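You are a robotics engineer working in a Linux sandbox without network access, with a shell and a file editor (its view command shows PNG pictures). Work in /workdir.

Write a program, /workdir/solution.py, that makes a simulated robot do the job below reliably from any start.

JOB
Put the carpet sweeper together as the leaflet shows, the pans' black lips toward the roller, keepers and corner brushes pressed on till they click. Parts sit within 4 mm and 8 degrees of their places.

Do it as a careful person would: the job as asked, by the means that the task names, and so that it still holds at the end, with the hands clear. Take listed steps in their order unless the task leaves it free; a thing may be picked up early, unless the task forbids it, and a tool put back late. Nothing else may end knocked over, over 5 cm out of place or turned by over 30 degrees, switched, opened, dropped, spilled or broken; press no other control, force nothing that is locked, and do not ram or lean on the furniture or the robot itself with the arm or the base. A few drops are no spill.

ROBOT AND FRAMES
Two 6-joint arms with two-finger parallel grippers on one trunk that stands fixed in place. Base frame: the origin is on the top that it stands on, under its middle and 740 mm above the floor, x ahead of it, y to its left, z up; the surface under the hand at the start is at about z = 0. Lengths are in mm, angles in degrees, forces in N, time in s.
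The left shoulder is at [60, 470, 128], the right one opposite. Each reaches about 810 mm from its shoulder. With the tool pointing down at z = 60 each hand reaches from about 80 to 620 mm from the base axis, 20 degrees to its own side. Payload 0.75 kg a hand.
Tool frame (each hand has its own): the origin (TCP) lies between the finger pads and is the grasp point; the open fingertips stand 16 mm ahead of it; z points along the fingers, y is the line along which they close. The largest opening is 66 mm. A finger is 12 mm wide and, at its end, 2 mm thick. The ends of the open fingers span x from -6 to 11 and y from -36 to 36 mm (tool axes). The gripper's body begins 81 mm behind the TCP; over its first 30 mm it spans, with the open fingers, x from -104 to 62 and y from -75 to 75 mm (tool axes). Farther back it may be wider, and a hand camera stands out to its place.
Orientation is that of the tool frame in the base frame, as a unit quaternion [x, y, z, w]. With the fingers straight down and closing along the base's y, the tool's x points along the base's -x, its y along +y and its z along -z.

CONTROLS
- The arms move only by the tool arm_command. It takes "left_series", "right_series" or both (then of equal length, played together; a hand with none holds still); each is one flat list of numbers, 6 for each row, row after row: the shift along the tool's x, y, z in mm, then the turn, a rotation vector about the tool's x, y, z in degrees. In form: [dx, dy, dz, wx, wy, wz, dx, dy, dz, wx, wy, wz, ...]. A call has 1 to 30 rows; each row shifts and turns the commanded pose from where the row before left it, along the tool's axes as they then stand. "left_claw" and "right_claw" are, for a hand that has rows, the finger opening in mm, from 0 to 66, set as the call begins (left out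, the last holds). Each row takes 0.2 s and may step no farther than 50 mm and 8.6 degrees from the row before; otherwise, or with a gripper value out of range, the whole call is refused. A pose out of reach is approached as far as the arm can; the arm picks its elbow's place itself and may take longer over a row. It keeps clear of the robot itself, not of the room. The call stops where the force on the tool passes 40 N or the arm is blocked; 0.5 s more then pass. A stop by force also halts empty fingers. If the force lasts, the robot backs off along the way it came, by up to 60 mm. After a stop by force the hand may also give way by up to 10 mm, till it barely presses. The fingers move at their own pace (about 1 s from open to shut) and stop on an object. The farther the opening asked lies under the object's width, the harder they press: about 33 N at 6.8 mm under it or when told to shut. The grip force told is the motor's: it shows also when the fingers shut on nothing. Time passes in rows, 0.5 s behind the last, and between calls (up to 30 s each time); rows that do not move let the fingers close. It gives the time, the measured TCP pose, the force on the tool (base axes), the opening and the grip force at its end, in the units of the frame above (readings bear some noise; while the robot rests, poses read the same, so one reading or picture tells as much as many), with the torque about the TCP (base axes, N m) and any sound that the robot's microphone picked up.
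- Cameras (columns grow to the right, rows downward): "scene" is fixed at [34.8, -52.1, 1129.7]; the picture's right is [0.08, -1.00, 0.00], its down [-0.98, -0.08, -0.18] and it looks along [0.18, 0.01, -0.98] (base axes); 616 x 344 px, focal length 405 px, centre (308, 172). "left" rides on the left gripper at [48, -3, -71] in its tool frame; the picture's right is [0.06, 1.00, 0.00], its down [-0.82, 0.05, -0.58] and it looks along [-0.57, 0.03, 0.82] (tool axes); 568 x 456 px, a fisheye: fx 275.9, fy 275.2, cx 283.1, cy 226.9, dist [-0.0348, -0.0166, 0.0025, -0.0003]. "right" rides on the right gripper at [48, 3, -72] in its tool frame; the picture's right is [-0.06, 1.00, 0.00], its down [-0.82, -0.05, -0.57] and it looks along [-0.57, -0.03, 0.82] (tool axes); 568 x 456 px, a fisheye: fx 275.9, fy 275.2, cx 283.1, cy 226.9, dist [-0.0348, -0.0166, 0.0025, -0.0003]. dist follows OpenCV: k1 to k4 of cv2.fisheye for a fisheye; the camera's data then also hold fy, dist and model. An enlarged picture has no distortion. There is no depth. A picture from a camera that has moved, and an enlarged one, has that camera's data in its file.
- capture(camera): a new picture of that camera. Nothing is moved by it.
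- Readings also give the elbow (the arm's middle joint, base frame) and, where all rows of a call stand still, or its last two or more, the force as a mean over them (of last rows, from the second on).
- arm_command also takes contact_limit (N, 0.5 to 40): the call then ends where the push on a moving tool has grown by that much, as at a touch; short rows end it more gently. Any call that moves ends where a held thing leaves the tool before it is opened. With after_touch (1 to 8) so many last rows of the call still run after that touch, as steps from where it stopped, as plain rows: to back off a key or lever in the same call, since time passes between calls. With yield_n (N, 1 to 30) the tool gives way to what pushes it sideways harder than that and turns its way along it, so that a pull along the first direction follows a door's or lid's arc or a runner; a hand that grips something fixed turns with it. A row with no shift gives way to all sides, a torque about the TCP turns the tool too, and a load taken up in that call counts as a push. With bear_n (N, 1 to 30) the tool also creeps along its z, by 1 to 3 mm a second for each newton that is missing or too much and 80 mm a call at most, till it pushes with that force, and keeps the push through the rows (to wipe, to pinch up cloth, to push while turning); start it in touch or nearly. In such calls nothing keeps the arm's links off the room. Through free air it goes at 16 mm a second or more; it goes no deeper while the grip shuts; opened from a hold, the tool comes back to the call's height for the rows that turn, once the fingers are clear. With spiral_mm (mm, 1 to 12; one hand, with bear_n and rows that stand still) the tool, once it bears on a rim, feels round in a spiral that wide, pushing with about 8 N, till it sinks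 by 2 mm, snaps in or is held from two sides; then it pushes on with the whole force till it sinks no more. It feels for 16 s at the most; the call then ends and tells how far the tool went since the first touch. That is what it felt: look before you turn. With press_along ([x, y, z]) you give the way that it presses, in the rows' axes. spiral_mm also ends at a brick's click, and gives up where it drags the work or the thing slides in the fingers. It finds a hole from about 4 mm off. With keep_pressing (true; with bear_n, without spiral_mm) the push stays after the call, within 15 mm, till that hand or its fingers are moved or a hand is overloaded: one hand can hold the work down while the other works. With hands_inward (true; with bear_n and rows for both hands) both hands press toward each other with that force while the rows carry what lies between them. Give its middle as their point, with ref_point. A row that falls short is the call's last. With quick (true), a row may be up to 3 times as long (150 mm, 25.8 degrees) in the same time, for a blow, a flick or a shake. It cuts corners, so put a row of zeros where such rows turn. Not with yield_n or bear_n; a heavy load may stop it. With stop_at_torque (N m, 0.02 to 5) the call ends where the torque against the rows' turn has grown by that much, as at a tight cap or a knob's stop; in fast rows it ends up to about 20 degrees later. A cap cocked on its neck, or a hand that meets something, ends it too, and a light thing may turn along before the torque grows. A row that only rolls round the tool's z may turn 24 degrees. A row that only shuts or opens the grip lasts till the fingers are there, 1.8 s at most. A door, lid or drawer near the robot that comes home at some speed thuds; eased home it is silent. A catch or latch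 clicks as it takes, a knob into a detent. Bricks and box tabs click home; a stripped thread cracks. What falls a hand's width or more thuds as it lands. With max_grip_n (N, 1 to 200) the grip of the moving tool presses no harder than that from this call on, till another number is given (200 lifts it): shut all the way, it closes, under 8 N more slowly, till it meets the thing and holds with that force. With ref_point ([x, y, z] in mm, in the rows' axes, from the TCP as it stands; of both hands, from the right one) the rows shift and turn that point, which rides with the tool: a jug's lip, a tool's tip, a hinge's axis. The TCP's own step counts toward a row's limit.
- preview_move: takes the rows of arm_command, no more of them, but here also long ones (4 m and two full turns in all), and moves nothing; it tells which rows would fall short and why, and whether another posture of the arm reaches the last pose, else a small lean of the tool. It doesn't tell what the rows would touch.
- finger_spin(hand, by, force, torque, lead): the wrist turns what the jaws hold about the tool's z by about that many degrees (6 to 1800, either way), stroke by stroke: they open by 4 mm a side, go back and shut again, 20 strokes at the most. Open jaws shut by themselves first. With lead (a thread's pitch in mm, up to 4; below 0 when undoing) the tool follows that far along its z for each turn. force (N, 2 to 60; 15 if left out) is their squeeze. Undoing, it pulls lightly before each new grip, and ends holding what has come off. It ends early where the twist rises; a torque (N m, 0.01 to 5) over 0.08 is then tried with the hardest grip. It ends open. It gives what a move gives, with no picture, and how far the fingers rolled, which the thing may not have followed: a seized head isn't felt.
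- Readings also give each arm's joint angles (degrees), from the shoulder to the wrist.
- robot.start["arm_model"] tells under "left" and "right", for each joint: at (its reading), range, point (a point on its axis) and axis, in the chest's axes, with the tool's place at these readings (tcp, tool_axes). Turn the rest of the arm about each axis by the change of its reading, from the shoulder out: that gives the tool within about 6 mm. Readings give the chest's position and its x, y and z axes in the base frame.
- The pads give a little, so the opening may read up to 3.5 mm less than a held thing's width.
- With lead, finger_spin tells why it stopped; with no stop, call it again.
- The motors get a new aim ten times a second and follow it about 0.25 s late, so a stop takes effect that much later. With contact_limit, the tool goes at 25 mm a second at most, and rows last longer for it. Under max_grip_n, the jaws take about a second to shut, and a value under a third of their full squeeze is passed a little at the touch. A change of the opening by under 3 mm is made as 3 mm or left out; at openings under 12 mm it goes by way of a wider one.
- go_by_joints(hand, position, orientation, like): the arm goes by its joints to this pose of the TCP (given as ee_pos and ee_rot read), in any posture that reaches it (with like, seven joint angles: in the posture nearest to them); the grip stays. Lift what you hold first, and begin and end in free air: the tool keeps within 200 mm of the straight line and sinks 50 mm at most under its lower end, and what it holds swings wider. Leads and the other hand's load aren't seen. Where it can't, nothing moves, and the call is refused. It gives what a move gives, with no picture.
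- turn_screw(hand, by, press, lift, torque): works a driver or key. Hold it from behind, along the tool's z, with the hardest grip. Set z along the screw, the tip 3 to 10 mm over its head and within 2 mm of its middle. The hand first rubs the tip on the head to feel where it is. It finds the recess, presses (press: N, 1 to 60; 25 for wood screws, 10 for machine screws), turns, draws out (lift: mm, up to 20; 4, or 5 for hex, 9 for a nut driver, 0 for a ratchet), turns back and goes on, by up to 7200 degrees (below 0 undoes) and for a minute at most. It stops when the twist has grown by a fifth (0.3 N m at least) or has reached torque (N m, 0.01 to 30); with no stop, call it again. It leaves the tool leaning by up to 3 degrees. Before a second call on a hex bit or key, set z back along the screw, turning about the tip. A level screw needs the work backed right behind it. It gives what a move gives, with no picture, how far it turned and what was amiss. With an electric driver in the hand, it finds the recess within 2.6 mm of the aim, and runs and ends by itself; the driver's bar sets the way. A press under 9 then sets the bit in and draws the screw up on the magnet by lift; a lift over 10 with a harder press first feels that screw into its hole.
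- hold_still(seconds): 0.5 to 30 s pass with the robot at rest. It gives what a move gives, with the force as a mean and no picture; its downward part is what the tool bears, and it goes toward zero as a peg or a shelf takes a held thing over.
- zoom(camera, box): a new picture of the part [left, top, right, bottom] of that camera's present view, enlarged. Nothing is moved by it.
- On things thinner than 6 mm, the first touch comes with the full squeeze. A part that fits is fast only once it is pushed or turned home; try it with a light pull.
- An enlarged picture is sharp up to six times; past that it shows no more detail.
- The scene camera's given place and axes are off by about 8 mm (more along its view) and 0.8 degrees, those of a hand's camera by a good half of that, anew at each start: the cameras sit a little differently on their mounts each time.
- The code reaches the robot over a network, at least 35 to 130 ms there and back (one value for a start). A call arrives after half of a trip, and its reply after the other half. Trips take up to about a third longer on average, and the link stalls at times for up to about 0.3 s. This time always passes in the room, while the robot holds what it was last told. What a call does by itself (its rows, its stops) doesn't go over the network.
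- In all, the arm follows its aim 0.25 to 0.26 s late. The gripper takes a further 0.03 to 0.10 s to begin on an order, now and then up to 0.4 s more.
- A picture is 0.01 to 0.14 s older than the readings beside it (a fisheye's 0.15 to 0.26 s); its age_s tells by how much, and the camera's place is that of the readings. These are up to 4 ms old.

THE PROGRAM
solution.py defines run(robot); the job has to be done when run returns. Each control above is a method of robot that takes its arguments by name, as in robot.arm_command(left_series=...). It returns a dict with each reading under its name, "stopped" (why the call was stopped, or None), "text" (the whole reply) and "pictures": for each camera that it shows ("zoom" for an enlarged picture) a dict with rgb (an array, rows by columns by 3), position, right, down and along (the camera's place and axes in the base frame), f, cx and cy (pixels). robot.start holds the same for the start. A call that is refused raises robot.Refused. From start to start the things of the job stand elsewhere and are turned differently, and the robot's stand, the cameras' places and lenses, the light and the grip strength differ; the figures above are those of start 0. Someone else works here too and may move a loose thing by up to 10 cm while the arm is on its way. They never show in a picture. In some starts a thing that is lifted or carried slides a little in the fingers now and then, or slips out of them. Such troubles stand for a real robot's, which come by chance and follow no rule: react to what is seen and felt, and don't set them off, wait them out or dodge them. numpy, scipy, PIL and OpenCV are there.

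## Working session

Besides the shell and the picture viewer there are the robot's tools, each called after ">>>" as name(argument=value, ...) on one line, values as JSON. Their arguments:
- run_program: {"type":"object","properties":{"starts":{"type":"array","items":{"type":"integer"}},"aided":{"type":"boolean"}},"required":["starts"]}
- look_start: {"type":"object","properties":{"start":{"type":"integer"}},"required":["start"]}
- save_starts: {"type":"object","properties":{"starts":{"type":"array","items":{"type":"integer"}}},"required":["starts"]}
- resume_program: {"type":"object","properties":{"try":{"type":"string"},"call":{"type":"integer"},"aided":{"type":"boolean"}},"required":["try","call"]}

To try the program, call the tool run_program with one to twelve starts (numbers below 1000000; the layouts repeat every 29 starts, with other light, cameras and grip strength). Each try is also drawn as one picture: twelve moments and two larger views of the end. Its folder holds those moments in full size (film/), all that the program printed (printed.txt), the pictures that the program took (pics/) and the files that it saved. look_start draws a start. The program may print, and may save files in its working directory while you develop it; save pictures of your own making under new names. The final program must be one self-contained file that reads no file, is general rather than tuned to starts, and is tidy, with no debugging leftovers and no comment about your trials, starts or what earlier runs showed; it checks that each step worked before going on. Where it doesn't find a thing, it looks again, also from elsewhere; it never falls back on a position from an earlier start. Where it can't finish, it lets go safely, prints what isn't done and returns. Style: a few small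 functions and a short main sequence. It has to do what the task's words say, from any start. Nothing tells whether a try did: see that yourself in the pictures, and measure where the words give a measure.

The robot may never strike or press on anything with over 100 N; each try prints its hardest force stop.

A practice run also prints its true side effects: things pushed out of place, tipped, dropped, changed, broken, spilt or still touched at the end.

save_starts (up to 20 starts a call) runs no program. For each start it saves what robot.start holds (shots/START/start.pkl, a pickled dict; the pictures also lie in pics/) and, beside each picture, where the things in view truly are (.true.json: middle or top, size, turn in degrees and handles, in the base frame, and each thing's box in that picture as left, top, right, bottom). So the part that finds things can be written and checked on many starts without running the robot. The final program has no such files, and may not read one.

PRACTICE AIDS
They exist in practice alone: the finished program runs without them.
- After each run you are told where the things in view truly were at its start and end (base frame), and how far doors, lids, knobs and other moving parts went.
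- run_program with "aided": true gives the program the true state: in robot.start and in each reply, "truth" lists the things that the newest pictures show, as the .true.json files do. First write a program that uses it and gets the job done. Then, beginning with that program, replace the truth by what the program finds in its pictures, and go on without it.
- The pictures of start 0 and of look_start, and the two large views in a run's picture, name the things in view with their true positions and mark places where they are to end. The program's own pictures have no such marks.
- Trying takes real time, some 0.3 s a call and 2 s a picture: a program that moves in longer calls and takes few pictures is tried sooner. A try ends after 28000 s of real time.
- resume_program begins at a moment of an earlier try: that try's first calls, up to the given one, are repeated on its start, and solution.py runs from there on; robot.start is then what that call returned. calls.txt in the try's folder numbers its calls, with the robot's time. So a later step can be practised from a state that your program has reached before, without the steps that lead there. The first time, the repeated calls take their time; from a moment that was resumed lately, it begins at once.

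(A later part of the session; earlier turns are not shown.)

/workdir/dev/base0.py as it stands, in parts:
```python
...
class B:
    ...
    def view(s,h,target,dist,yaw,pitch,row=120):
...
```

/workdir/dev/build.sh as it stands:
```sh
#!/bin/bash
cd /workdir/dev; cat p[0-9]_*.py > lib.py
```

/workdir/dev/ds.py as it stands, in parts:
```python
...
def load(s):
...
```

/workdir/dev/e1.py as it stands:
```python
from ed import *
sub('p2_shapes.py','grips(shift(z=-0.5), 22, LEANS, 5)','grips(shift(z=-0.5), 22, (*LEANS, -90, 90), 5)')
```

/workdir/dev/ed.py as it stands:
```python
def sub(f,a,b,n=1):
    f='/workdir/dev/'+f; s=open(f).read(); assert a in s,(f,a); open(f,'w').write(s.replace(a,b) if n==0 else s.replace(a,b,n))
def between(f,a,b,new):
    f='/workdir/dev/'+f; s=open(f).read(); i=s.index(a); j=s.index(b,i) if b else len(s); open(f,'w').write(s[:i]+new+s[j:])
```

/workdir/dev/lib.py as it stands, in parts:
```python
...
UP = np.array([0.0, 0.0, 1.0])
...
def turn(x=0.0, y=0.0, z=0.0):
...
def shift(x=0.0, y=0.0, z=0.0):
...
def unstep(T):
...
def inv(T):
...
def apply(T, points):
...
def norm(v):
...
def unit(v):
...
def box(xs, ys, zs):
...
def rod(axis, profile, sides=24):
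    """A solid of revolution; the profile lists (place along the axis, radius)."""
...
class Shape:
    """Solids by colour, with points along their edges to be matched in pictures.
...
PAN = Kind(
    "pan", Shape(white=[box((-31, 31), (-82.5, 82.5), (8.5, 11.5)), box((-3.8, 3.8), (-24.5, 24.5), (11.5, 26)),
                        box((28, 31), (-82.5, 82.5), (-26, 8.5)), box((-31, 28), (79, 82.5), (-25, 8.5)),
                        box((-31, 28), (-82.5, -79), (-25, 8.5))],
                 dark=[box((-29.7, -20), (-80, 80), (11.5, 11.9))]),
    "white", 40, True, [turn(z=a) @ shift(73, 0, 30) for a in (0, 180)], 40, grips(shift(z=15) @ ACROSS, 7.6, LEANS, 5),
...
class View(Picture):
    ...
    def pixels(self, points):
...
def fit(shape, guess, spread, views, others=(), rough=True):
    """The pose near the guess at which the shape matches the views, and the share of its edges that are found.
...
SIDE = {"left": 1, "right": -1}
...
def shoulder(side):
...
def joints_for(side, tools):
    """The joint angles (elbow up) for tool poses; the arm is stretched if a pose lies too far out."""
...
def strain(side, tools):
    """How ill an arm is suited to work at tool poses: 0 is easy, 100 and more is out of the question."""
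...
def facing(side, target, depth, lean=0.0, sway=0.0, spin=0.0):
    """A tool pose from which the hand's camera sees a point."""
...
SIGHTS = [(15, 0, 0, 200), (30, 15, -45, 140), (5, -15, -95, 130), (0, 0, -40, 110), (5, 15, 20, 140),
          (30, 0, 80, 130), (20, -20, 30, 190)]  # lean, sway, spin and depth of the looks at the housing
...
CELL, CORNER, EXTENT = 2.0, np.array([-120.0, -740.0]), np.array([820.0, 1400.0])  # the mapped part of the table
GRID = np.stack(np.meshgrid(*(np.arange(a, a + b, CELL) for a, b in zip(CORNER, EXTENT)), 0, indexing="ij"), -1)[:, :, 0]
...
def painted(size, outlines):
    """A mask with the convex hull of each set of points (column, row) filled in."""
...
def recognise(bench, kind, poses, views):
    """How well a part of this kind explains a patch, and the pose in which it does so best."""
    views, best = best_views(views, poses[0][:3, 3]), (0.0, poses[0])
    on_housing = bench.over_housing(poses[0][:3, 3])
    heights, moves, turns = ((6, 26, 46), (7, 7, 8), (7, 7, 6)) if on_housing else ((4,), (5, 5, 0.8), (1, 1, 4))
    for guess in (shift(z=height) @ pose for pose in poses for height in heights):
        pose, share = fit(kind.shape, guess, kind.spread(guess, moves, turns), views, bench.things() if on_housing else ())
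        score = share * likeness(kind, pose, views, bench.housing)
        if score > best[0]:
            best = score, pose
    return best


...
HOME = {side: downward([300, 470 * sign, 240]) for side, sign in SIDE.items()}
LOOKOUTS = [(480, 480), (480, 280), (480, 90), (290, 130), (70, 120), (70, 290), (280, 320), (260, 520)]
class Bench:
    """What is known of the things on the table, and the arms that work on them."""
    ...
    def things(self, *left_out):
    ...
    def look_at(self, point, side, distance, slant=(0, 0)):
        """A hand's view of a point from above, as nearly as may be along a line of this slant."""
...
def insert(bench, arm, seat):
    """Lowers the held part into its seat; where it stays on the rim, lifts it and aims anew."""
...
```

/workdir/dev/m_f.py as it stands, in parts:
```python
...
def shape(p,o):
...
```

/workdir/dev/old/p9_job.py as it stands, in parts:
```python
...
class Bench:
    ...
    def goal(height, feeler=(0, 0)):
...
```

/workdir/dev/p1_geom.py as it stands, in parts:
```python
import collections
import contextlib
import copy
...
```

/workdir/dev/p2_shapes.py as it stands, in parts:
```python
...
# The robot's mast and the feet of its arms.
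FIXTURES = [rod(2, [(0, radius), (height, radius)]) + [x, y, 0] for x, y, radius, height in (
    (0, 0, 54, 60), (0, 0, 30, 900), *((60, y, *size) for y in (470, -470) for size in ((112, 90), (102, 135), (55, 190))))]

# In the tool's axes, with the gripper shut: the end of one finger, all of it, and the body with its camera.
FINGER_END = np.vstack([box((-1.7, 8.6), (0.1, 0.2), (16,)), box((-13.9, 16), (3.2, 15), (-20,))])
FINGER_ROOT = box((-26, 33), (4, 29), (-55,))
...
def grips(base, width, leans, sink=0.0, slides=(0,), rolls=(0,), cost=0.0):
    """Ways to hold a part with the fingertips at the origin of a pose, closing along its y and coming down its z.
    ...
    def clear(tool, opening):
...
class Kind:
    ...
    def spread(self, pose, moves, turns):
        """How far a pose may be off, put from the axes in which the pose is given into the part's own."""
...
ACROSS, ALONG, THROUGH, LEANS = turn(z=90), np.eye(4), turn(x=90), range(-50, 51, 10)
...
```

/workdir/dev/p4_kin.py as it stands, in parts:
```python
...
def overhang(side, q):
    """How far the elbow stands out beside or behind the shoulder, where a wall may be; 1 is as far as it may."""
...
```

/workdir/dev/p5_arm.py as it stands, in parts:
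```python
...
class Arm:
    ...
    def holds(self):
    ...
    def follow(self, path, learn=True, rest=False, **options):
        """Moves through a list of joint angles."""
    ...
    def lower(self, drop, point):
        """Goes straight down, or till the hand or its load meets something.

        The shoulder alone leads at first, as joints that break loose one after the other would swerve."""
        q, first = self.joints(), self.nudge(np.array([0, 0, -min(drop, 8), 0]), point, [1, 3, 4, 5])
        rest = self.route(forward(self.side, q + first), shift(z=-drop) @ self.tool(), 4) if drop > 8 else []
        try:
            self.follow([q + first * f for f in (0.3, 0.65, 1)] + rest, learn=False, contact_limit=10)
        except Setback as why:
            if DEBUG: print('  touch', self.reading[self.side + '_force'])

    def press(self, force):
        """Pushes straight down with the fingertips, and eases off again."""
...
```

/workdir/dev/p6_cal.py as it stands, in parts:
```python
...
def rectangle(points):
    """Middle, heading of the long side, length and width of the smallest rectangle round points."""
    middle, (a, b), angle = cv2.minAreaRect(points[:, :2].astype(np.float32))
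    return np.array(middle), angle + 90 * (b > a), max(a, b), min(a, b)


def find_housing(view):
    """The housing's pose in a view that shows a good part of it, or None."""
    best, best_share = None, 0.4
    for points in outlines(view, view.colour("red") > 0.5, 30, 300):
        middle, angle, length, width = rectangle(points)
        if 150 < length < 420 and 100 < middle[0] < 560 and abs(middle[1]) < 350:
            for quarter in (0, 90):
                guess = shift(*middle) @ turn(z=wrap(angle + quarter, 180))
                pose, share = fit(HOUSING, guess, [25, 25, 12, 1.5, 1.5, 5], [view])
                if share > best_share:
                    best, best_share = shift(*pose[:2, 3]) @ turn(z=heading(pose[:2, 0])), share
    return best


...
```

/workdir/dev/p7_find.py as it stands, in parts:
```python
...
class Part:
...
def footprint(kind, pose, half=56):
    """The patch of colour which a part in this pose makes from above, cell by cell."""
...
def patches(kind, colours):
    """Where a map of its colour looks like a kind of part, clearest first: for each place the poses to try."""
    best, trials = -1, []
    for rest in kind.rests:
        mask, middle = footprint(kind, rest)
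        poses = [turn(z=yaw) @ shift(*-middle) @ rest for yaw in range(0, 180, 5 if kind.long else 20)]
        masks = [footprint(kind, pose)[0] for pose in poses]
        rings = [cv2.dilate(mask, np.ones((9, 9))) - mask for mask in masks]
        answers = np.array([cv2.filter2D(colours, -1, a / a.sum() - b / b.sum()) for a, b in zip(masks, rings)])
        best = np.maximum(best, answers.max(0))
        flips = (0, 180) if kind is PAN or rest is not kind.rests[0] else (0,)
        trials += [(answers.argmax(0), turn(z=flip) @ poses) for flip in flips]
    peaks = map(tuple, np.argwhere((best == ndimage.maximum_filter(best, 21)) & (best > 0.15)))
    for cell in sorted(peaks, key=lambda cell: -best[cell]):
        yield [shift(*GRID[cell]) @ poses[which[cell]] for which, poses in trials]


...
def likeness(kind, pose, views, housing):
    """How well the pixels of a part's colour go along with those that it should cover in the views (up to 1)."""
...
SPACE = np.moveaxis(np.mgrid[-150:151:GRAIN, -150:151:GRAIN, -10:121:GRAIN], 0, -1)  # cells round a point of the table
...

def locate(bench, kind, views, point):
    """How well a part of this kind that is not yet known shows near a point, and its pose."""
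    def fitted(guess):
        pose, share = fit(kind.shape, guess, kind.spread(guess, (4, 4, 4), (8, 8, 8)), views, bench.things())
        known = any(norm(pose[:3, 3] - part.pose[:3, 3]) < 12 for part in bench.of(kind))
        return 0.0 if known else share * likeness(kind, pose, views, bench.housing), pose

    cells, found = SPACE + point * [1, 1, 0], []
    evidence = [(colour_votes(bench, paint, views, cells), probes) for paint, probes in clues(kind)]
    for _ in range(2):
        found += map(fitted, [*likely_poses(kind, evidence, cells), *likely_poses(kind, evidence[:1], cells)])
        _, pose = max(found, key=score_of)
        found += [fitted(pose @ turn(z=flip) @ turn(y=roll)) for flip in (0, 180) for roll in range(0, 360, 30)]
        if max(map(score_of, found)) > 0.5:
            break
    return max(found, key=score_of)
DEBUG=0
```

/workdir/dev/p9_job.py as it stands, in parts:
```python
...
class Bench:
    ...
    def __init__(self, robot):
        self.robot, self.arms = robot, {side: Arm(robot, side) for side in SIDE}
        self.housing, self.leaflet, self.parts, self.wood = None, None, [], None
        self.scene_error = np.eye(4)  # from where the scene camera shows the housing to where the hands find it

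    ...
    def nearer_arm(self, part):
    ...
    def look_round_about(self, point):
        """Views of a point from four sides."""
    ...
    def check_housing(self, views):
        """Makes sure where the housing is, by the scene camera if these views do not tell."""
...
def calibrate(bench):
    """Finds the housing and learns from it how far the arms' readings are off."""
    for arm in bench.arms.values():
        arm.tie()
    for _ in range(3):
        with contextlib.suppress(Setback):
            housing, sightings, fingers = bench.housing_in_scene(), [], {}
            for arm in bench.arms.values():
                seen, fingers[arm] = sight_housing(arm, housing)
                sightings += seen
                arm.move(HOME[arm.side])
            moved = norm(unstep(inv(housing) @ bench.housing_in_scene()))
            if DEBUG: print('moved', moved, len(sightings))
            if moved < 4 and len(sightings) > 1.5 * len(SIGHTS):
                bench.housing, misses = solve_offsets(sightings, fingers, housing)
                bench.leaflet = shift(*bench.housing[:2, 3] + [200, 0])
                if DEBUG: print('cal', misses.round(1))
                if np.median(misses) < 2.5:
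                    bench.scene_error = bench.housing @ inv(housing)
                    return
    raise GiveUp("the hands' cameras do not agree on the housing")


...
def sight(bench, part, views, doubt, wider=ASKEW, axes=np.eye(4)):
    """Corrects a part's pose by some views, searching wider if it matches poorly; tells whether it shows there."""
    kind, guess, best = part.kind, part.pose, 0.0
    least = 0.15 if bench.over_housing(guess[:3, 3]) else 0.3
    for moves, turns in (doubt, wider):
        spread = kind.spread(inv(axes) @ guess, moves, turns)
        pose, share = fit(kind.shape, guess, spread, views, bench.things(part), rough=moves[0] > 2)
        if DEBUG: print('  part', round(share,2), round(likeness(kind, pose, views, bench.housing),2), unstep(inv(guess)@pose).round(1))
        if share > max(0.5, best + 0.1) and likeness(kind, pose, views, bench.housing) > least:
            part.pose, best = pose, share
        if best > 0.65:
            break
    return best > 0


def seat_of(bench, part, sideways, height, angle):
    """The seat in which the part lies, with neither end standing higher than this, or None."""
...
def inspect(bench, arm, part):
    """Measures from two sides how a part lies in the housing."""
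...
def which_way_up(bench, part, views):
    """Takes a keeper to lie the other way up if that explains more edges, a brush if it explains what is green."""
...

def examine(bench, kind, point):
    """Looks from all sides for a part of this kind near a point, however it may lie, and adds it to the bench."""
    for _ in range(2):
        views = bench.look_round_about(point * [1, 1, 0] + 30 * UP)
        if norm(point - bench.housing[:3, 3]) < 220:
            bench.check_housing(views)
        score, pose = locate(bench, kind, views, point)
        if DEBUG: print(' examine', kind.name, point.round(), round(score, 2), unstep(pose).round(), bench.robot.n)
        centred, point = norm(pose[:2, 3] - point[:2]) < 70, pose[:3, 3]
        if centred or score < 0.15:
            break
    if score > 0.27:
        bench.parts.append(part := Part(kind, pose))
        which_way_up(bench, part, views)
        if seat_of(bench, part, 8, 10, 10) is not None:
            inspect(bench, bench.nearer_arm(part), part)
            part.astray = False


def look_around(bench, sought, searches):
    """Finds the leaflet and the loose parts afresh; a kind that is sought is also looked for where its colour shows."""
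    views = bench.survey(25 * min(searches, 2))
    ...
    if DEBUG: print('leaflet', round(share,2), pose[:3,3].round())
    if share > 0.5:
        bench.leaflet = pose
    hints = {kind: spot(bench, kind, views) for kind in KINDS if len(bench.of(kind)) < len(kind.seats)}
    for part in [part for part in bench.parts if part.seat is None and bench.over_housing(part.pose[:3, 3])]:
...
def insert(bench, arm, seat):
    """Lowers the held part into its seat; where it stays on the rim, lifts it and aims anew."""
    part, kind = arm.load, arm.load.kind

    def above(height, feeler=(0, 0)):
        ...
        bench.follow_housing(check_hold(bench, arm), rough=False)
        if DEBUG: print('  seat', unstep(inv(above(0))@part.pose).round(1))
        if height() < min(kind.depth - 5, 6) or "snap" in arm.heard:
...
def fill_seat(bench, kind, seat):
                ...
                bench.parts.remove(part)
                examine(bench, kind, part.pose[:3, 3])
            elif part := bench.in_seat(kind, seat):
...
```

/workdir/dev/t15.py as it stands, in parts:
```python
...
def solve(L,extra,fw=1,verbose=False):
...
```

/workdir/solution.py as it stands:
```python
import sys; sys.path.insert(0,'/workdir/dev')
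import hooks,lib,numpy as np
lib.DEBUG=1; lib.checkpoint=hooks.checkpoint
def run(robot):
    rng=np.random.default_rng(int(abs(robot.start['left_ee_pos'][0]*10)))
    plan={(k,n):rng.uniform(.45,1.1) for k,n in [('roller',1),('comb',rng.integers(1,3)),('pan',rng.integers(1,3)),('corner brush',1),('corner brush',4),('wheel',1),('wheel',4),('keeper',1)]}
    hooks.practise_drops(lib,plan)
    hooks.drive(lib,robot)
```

```bash
cd /workdir/dev; export OMP_NUM_THREADS=1 OPENBLAS_NUM_THREADS=1; python - <<'E'
from ed import *
sub('p9_job.py','''        if share > max(0.5, best + 0.1) and likeness(kind, pose, views, bench.housing) > least:
''','''        shaded = kind is PAN and share > 0.8  # a pan's inside is too dim to show white
        if share > max(0.5, best + 0.1) and (shaded or likeness(kind, pose, views, bench.housing) > least):
''')
between('p9_job.py','def examine(','def look_around(','''def examine(bench, kind, point, guesses=()):
    """Looks from all sides for a part of this kind near a point, however it may lie, and adds it to the bench."""
    found = []
    for _ in range(2):
        views = bench.look_round_about(point * [1, 1, 0] + 30 * UP)
        if norm(point - bench.housing[:3, 3]) < 220:
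            bench.check_housing(views)
        score, pose = locate(bench, kind, views, point, guesses)
        if DEBUG: print(' examine', kind.name, point.round(), round(score, 2), unstep(pose).round(), bench.robot.n)
        found.append((score, pose, views))
        if norm(pose[:2, 3] - point[:2]) < 70 or score < 0.15:
            break
        point, guesses = pose[:3, 3], [pose]
    score, pose, views = max(found, key=score_of)
    if score > 0.27:
        bench.parts.append(part := Part(kind, pose))
        which_way_up(bench, part, views)
        if seat_of(bench, part, 8, 10, 10) is not None:
            inspect(bench, bench.nearer_arm(part), part)
            part.astray = False


''')
sub('p9_job.py','examine(bench, kind, part.pose[:3, 3])','examine(bench, kind, part.pose[:3, 3], [part.pose])')
sub('p7_find.py','def locate(bench, kind, views, point):','def locate(bench, kind, views, point, guesses):')
sub('p7_find.py','cells, found = SPACE + point * [1, 1, 0], []','cells, found = SPACE + point * [1, 1, 0], [*map(fitted, guesses)]')
sub('p9_job.py','''    if share > 0.5:
        bench.leaflet = pose
''','''    if share > bench.leaflet_share:
        bench.leaflet, bench.leaflet_share = pose, share
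''')
sub('p9_job.py','''        self.housing, self.leaflet, self.parts, self.wood = None, None, [], None
''','''        self.housing, self.parts, self.wood = None, [], None
        self.leaflet, self.leaflet_share = None, 0.5  # its pose, and how well a view has to show it to correct that
''')
E
grep -h "^leaflet" ../runs/0{25,27,28,33}*/out.txt | awk '{print $2}' | tr '\n' ' '; ./build.sh; python t19.py $(seq 0 28)
```

```text
1.0 0.99 0.99 1.0 0.8 0.81 0.82 0.92 1.0 0.85 0.92 0.94 1.0 1.0 1.0 0.99 0.89 0.99 0.86 0.99 1.0 0.97 1.0 1.0 0.23 0.52 0.78 0.22 0.18 0.88 1.0 0.97 0 | ro L10 | co L20 L10 | pa R20 R10 | co R10 R0>L10 R10 R30 | wh R0 R0>L0 R0 R0>L0 | ke L0 L10>R0 9
1 | ro L0 | co L10 L10 | pa R20 R10 | co R10 L30 R0 R30 | wh R0 R0>L0 R0 R0>L0 | ke L10 R0 6
2 | ro L0 | co L10 L10 | pa R20 R0 | co R10 R0>L10 R10 R20 | wh R0 R0>L0 R0 R0>L0 | ke L0 L10>R0 7
3 | ro L0 | co L10 L10 | pa R20 R10 | co R10 R0>L10 R10 R20 | wh R0 R0>L0 R0 R0>L0 | ke L10 L18*>R45* 11
4 | ro L0 | co L20 L10 | pa R20 R10 | co R10 R0>L10 R10 R30 | wh R0 R0>L0 R0 R0>L0 | ke L0 L18/0*>L45* 11
5 | ro L0 | co L20 L10 | pa R20 R10 | co R10 L30 R0 R20 | wh R0 R0>L0 R0 R0>L0 | ke L0 L0>R0 7
6 | ro L0 | co L0 L0 | pa R20 R10 | co R0 L10 R0 R30 | wh R0 R0/15>L0 R0 R0>L0 | ke L10 L10 6
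7 | ro L0 | co L10 L10 | pa R20 R0 | co R10 L10 R10 L20 | wh R0/15 R0>L0 R0 R0>L0 | ke L0 L20 8
8 | ro L0 | co L20 L10 | pa R20 R10 | co R10 L10 R0 R20 | wh R0 R0>L0 R0 R0>L0 | ke L0 L0>R0 5
9 | ro L0 | co L20 L10 | pa R20 R10 | co R10 L10 R10 R20 | wh R0 R0>L0 R0 R0>L0 | ke L0 L15/42>R0*>R45* 5
10 | ro L0 | co L0 L0 | pa R20 R10 | co R0 R0>L0 R10 R30 | wh R0 R0/15>L0 R0 R0>L0 | ke L0 L30 5
11 | ro L20 | co L30 L30 | pa R0 R0 | co R0 R20 R10 R10 | wh R0 R0/15 R0 R0 | ke L20 L0>R0 2
12 | ro L0 | co L10 L10 | pa R20 R10 | co R10 L20 R0 R30 | wh R0 R0>L0 R0 R0>L0 | ke L0 L10>R0 4
13 | ro L30 | co L40 L30 | pa R10 R0 | co R0 R20 R0 R10 | wh R0 R0/30 R0 R0/15 | ke L20 R20 3
14 | ro L0 | co L10 L10 | pa R30 R10 | co R10 R0>L0 R0 R30 | wh R0/15 R0>L0 R0 R0>L0 | ke L0 L10>R10 5
15 | ro L20 | co L30 L20 | pa R0 R0 | co R0 R20 R10 R10 | wh R0 R0/30 R0 R0/15 | ke L10 L0>R0 3
16 | ro L0 | co L20 L10 | pa R20 R10 | co R10 R0>L10 R10 R30 | wh R0 R0>L0 R0 R0>L0 | ke L0 L20>R0 9
17 | ro L10 | co L20 L20 | pa R0 R0 | co R0 R20 R20 R20 | wh R0 R0/15 R15/0 R15 | ke L10 L10>R0 4
18 | ro L0 | co L10 L10 | pa R20 R0 | co R0 L10 R10 R20 | wh R0 R0>L0 R0 R0>L0 | ke L0 L0>R0 7
19 | ro L0 | co L10 L0 | pa R20 R10 | co R10 L10 R0 R30 | wh R0 R0>L0 R0 R0>L0 | ke L0 L30 7
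20 | ro L10 | co L20 L20 | pa R20 R10 | co R10 L30 R0 R20 | wh R0 R0>L0 R0 R0/30 | ke L0 L0>R0 5
21 | ro L0 | co L10 L10 | pa R20 R0 | co R10 L10 R0 R20 | wh R0 R0>L0 R0 R0>L0 | ke L0 L10>R0 7
22 | ro L0 | co L20 L20 | pa R20 R0 | co R10 R10>L10 R10 R20 | wh R0 R0>L0 R0 R0/30 | ke L0 L10>R0 5
23 | ro L0 | co L10 L0 | pa R30 R20 | co R10 L10 R0 R40 | wh R0/15 R0>L0 R0 R0>L0 | ke L0 L20 5
24 | ro L20 | co L30 L30 | pa R0 R0 | co R10 R20 R10 R20 | wh R0 R0/15 R0 R15 | ke L10 L0>R0 5
25 | ro L0 | co L0 L0 | pa R20 R10 | co R10 L10 R0 R30 | wh R0 R0>L0 R0 R0>L0 | ke L0 L20 7
26 | ro L0 | co L10 L0 | pa R20 R0 | co R10 R0>L10 R10 R30 | wh R0 R0>L15/0 R0 R0>L15/0 | ke L0 R10 9
27 | ro L20 | co L30 L30 | pa R0 R0 | co R0 R20 R10 R10 | wh R0 R0/15 R0 R0/15 | ke L20 L0>R0 4
28 | ro L0 | co L10 L0 | pa R30 R20 | co R10 L20 R0 R30 | wh R0/15 R0>L0 R0 R0>L0 | ke L0 L45* 7
```

```bash
cd /workdir/dev; export OMP_NUM_THREADS=1 OPENBLAS_NUM_THREADS=1; python - <<'E'
from ed import *
sub('p9_job.py','''    if share > bench.leaflet_share:
        bench.leaflet, bench.leaflet_share = pose, share
''','''    if share > 0.7:
        bench.leaflet = pose
''')
sub('p9_job.py','''        self.housing, self.parts, self.wood = None, [], None
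        self.leaflet, self.leaflet_share = None, 0.5  # its pose, and how well a view has to show it to correct that
''','''        self.housing, self.leaflet, self.parts, self.wood = None, None, [], None
''')
E
./build.sh; cat > t84.py <<'E'
from lib import *
np.set_printoptions(precision=1,suppress=True,linewidth=200)
b=Bench.__new__(Bench); b.housing=shift(300,0); b.parts=[]; b.leaflet=shift(525,0)
class A:
    def __init__(s,side): s.side=side; s.load=None
    def look(s): return None
b.use=lambda side:A(side)
def travel(arm,goal,**k):
    q=joints_for(arm.side,goal); print(arm.side,goal[:3,3],q,round(float(overhang(arm.side,q)),2),round(float(strain(arm.side,goal)),1), 'tilt',np.degrees(np.arccos(-(goal@turn(y=-35))[2,2])).round())
b.travel=travel
for x,y in LOOKOUTS: b.look_at(np.array([x,-y,20.]),'right',300)
print()
for p in ([96,-58,30],[60,-300,30],[200,-450,30]): b.look_round_about(np.array(p,float)); print()
for side in SIDE:
  for hx,hy in ((265,54),(362,-124),(265,-124),(362,54)):
    print(side,[round(float(overhang(side,joints_for(side,facing(side,np.array([hx,hy,30.]),d,l,SIDE[side]*s,SIDE[side]*p)))),2) for l,s,p,d in SIGHTS])
print(overhang('left',joints_for('left',HOME['left'])))
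E
python t84.py
```

```text
right [ 462.5 -449.7  241.7] [   7.4    5.7   80.9   -9.2   89.5 -112.8] -0.0 0.0 tilt 25.0
right [ 462.5 -310.3  241.7] [ 18.6   9.3  76.1   6.6  87.1 138.7] -0.0 0.2 tilt 25.0
right [ 451.9 -195.   216.4] [ 26.    9.5  85.2  24.3  66.5 124.9] -0.0 0.0 tilt 5.0
right [ 307.5 -160.3  241.7] [ 46.6   5.   81.7   9.6  90.3 106.9] -0.0 0.0 tilt 25.0
right [ 104.9 -120.   241.7] [77.2 -0.1 88.1  9.8 94.2 77.7] -0.0 0.0 tilt 25.0
right [ 121.6 -238.4  232.3] [ 68.6 -11.  103.7   8.2 105.6  24.5] -0.0 0.2 tilt 15.0
right [ 314.9 -320.   241.7] [ 27.4  -6.3  95.2   4.7 100.   27.8] -0.0 0.0 tilt 25.0
right [ 311.6 -468.4  232.3] [  9.4 -10.4 103.1 -11.8 103.6 -36.7] -0.0 0.1 tilt 15.0

right [  17.4 -136.6  152.6] [118.8 -10.2 125.5 -45.1  60.7 -84.6] -0.0 0.0 tilt 5.0
right [100.5 -62.5 195.4] [ 84.3   9.9  83.6  -0.   86.5 129.3] -0.0 0.0 tilt 35.0
right [111.9 -42.1 193.9] [  80.4   20.1   69.7    5.8   98.4 -144.1] -0.0 0.5 tilt 45.0
right [ 174.6 -136.6  152.6] [ 49.8  -2.7 117.3  43.5  68.4  77. ] -0.0 0.0 tilt 5.0

right [ -47.3 -328.8  152.6] [155.  -14.2 129.5 -24.6  96.8 -35.9] 0.16 0.5 tilt 5.0
right [ -18.6 -221.4  152.6] [116.5   8.  103.8 -12.3 106.4 -17.9] -0.0 0.3 tilt 5.0
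right [ 138.6 -221.4  152.6] [ 63.5   8.  103.8  12.3 106.4  17.9] -0.0 0.3 tilt 5.0
right [ 156.2 -355.6  152.6] [ 13.6 -22.6 136.7  26.5  96.5  39.4] 0.61 0.6 tilt 5.0

right [ 234.9 -450.   191.7] [  5.5 -27.9 124.1   0.9  93.7   5.4] 0.88 0.9 tilt 25.0
right [ 171.2 -342.7  152.6] [ 72.8 -12.7 128.  -20.3  99.5 -29.3] 0.17 0.2 tilt 5.0
right [ 278.6 -371.4  152.6] [ 31.5   5.1 107.6  -9.  106.3 -13. ] -0.0 0.3 tilt 5.0
right [ 235.8 -485.8  187.5] [ -16.   -23.   123.     9.6   97.5 -151.2] 0.62 0.7 tilt 55.0

left [-0.0, -0.0, -0.0, -0.0, -0.0, -0.0, -0.0]
left [-0.0, -0.0, -0.0, -0.0, -0.0, -0.0, -0.0]
left [-0.0, -0.0, -0.0, -0.0, -0.0, -0.0, -0.0]
left [-0.0, -0.0, -0.0, -0.0, -0.0, -0.0, -0.0]
right [-0.0, -0.0, -0.0, -0.0, -0.0, -0.0, -0.0]
right [-0.0, -0.0, -0.0, -0.0, -0.0, -0.0, -0.0]
right [-0.0, 0.12, -0.0, -0.0, -0.0, 0.73, -0.0]
right [-0.0, -0.0, -0.0, -0.0, -0.0, -0.0, -0.0]
0.5976966600691963
```

```bash
cd /workdir/dev; export OMP_NUM_THREADS=1 OPENBLAS_NUM_THREADS=1; python - <<'E'
from ed import *
sub('p5_arm.py','''        try:
            self.follow([q + first * f for f in (0.3, 0.65, 1)] + rest, learn=False, contact_limit=10)
        except Setback as why:
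            if DEBUG: print('  touch', self.reading[self.side + '_force'])
''','''        with contextlib.suppress(Setback):
            self.follow([q + first * f for f in (0.3, 0.65, 1)] + rest, learn=False, contact_limit=10)
''')
sub('p9_job.py','''    except Setback as why:
        if DEBUG: print('  setback', why)
        if arm.holds():''','''    except Setback:
        if arm.holds():''')
sub('p7_find.py','''        mask, middle = footprint(kind, rest)
''','''        _, middle = footprint(kind, rest)
''')
sub('p1_geom.py','import collections\n','''"""Puts the carpet sweeper together: roller, combs, pans, corner brushes, wheels and keepers, in that order.

Every thing is known as a few coloured convex solids, whose outlines are fitted to the hands' pictures. The housing,
seen from several sides, first tells how far the arms' readings are off. Each part is then found, taken by sight,
handed over by way of the table if need be, lowered into its seat and looked at there; corner brushes and keepers
are pressed till they click. A step that does not come off is tried anew. The main sequence is `run`, at the end.
"""
import collections
''')
E
python final.py /tmp/s.py; awk 'length>120{print FILENAME": "FNR": "length}' /tmp/s.py; python -m pyflakes /tmp/s.py 2>&1 | head; wc /tmp/s.py; awk 'length>120' /tmp/s.py
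```

```text
/tmp/s.py: 200: 124
/tmp/s.py: 205: 123
/tmp/s.py: 238: 127
/tmp/s.py: 302: 121
/tmp/s.py: 335: 126
/tmp/s.py: 588: 125
/tmp/s.py: 922: 121
/tmp/s.py: 958: 123
/tmp/s.py: 1013: 123
/tmp/s.py: 1049: 122
/tmp/s.py: 1217: 125
/tmp/s.py: 1300: 123
/tmp/s.py: 1357: 126
python3.13: No module named pyflakes
 1754 11157 87511 /tmp/s.py
    (0, 0, 54, 60), (0, 0, 30, 900), *((60, y, *size) for y in (470, -470) for size in ((112, 90), (102, 135), (55, 190))))]
FINGER = Shape(6.0, dark=[np.vstack([FINGER_END, FINGER_ROOT]), np.vstack([FINGER_ROOT, box((-22, 33), (4, 60), (-76,))])])
    """Grips that close along the y of a pose at these places, from all round that line, as far as the hand clears the part."""
    grips(shift(z=12.5) @ ACROSS, 5, LEANS, 5) + grips(shift(z=12.5), 30, (-52, -45, 45, 52), 5, slides=(-2, 2), cost=4),
    [(ACROSS, 12, [(0, 0, 5), (0, 30, 0), (0, 60, 0)]), (ALONG, 32, [(0, 0, 7)]), (THROUGH, 5, [(0, 30, 0.3), (0, 60, 0.3)])],
            change = np.linalg.solve(weighted @ across + np.diag(firmness), weighted @ place + np.r_[back, 0] * firmness)[:6]
GRID = np.stack(np.meshgrid(*(np.arange(a, a + b, CELL) for a, b in zip(CORNER, EXTENT)), 0, indexing="ij"), -1)[:, :, 0]
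    return painted(view.size[::-1], [view.pixels(apply(at, points)) for shape, at, _ in things for points in shape.solids])
        pose, share = fit(kind.shape, guess, kind.spread(guess, moves, turns), views, bench.things() if on_housing else ())
    known = [apply(pose, points) for shape, pose, _ in bench.things() for points, paint in zip(shape.solids, shape.paints)
    """The cost of the easiest way to bring one of the parts to a seat, by way of the table if need be, and its first leg."""
        return min(norm(point[:2] - shoulder(side)[:2]) for side in SIDE) > 108 and norm(point[:2]) > 50 and point[0] > -30
        return [self.look_at(point, side, 240, slant) for slant in 0.5 * unit(np.array([[1, 1], [1, -1], [-1, -1], [-1, 1]]))]
```

```bash
cd /workdir/dev; export OMP_NUM_THREADS=1 OPENBLAS_NUM_THREADS=1; python - <<'E'
from ed import *
sub('p2_shapes.py','''FIXTURES = [rod(2, [(0, radius), (height, radius)]) + [x, y, 0] for x, y, radius, height in (
    (0, 0, 54, 60), (0, 0, 30, 900), *((60, y, *size) for y in (470, -470) for size in ((112, 90), (102, 135), (55, 190))))]
''','''MAST, FOOT = [(54, 60), (30, 900)], [(112, 90), (102, 135), (55, 190)]  # radii and heights
FIXTURES = [rod(2, [(0, radius), (height, radius)]) + [x, y, 0]
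            for x, y, sizes in ((0, 0, MAST), (60, 470, FOOT), (60, -470, FOOT)) for radius, height in sizes]
''')
sub('p2_shapes.py','''FINGER = Shape(6.0, dark=[np.vstack([FINGER_END, FINGER_ROOT]), np.vstack([FINGER_ROOT, box((-22, 33), (4, 60), (-76,))])])
''','''FINGER = Shape(6.0, dark=[np.vstack([FINGER_END, FINGER_ROOT]),
                          np.vstack([FINGER_ROOT, box((-22, 33), (4, 60), (-76,))])])
''')
sub('p2_shapes.py','''"""Grips that close along the y of a pose at these places, from all round that line, as far as the hand clears the part."""''',
'''"""Grips that close along the y of a pose at these places, from wherever round that line the hand is clear."""''')
sub('p2_shapes.py','''    grips(shift(z=12.5) @ ACROSS, 5, LEANS, 5) + grips(shift(z=12.5), 30,''','''    grips(shift(z=12.5) @ ACROSS, 5, LEANS, 5)
    + grips(shift(z=12.5), 30,''')
sub('p2_shapes.py','''(ALONG, 32, [(0, 0, 7)]), (THROUGH, 5,''','''(ALONG, 32, [(0, 0, 7)]),
     (THROUGH, 5,''')
sub('p3_vision.py','''            change = np.linalg.solve(weighted @ across + np.diag(firmness), weighted @ place + np.r_[back, 0] * firmness)[:6]
''','''            pull = weighted @ place + np.r_[back, 0] * firmness
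            change = np.linalg.solve(weighted @ across + np.diag(firmness), pull)[:6]
''')
sub('p7_find.py','''GRID = np.stack(np.meshgrid(*(np.arange(a, a + b, CELL) for a, b in zip(CORNER, EXTENT)), 0, indexing="ij"), -1)[:, :, 0]
''','''GRID = np.moveaxis(np.mgrid[:EXTENT[0]:CELL, :EXTENT[1]:CELL, :1], 0, -1)[:, :, 0] + [*CORNER, 0]
''')
sub('p7_find.py','''    return painted(view.size[::-1], [view.pixels(apply(at, points)) for shape, at, _ in things for points in shape.solids])
''','''    solids = [apply(pose, points) for shape, pose, _ in things for points in shape.solids]
    return painted(view.size[::-1], map(view.pixels, solids))
''')
sub('p7_find.py','''    for guess in (shift(z=height) @ pose for pose in poses for height in heights):
        pose, share = fit(kind.shape, guess, kind.spread(guess, moves, turns), views, bench.things() if on_housing else ())
''','''    others = bench.things() if on_housing else ()
    for guess in (shift(z=height) @ pose for pose in poses for height in heights):
        pose, share = fit(kind.shape, guess, kind.spread(guess, moves, turns), views, others)
''')
sub('p7_find.py','''    known = [apply(pose, points) for shape, pose, _ in bench.things() for points, paint in zip(shape.solids, shape.paints)
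             if paint in''','''    known = [apply(pose, points) for shape, pose, _ in bench.things()
             for points, paint in zip(shape.solids, shape.paints) if paint in''')
sub('p8_plan.py','''"""The cost of the easiest way to bring one of the parts to a seat, by way of the table if need be, and its first leg."""''',
'''"""The cost of the easiest way for one of the parts to a seat, over the table if need be, and its first leg."""''')
sub('p9_job.py','''        return min(norm(point[:2] - shoulder(side)[:2]) for side in SIDE) > 108 and norm(point[:2]) > 50 and point[0] > -30
''','''        from_feet = min(norm(point[:2] - shoulder(side)[:2]) for side in SIDE)
        return from_feet > 108 and norm(point[:2]) > 50 and point[0] > -30
''')
sub('p9_job.py','''        return [self.look_at(point, side, 240, slant) for slant in 0.5 * unit(np.array([[1, 1], [1, -1], [-1, -1], [-1, 1]]))]
''','''        ways = unit(np.array([[1, 1], [1, -1], [-1, -1], [-1, 1]]))
        return [self.look_at(point, side, 240, 0.5 * way) for way in ways]
''')
E
cp lib.py /tmp/oldlib.py; ./build.sh; python - <<'E'
import sys; sys.path.insert(0,'/tmp')
import oldlib,lib,numpy as np
print(np.abs(oldlib.GRID-lib.GRID).max(), lib.GRID.shape, all(np.allclose(a,b) for a,b in zip(oldlib.FIXTURES,lib.FIXTURES)), len(lib.FIXTURES))
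E
python final.py /tmp/s.py; awk 'length>120' /tmp/s.py; python - <<'E'
import ast,re
s=open('/tmp/s.py').read(); t=ast.parse(s)
import collections
names=collections.Counter(re.findall(r'[A-Za-z_][A-Za-z_0-9]*',s))
for n in ast.walk(t):
    if isinstance(n,ast.Name) and isinstance(n.ctx,ast.Store) and names[n.id]==1: print('unused',n.id)
    if isinstance(n,(ast.FunctionDef,ast.ClassDef)) and names[n.name]==1: print('unused def',n.name)
    if isinstance(n,ast.Attribute) and isinstance(n.ctx,ast.Store) and names[n.attr]==1: print('unused attr',n.attr)
    if isinstance(n,ast.FunctionDef):
        st={x.id for x in ast.walk(n) if isinstance(x,ast.Name) and isinstance(x.ctx,ast.Store)}|{a.arg for a in n.args.args}; ld={x.id for x in ast.walk(n) if isinstance(x,ast.Name) and isinstance(x.ctx,ast.Load)}
        if st-ld-{'_','self'}: print(n.name,st-ld-{'_'})
E
cp devdriver.py ../solution.py
```

```text
0.0 (410, 700, 3) True 8
find_housing {'width'}
insert {'part'}
unused def __post_init__
```

```bash
cd /workdir/dev; export OMP_NUM_THREADS=1 OPENBLAS_NUM_THREADS=1; python - <<'E'
from ed import *
sub('p6_cal.py','''    """Middle, heading of the long side, length and width of the smallest rectangle round points."""''','''    """Middle, heading and length of the long side of the smallest rectangle round points."""''')
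sub('p6_cal.py','max(a, b), min(a, b)','max(a, b)')
sub('p6_cal.py','middle, angle, length, width = rectangle','middle, angle, length = rectangle')
sub('p9_job.py','    part, kind = arm.load, arm.load.kind\n','    kind = arm.load.kind\n')
sub('p9_job.py',"print('  seat', unstep(inv(above(0))@part.pose)","print('  seat', unstep(inv(above(0))@arm.load.pose)")
E
./build.sh; python -c "import lib"; cat ../solution.py
```

```text
import sys; sys.path.insert(0,'/workdir/dev')
import hooks,lib
lib.DEBUG=1; lib.checkpoint=hooks.checkpoint
def run(robot):
    hooks.drive(lib,robot)
```

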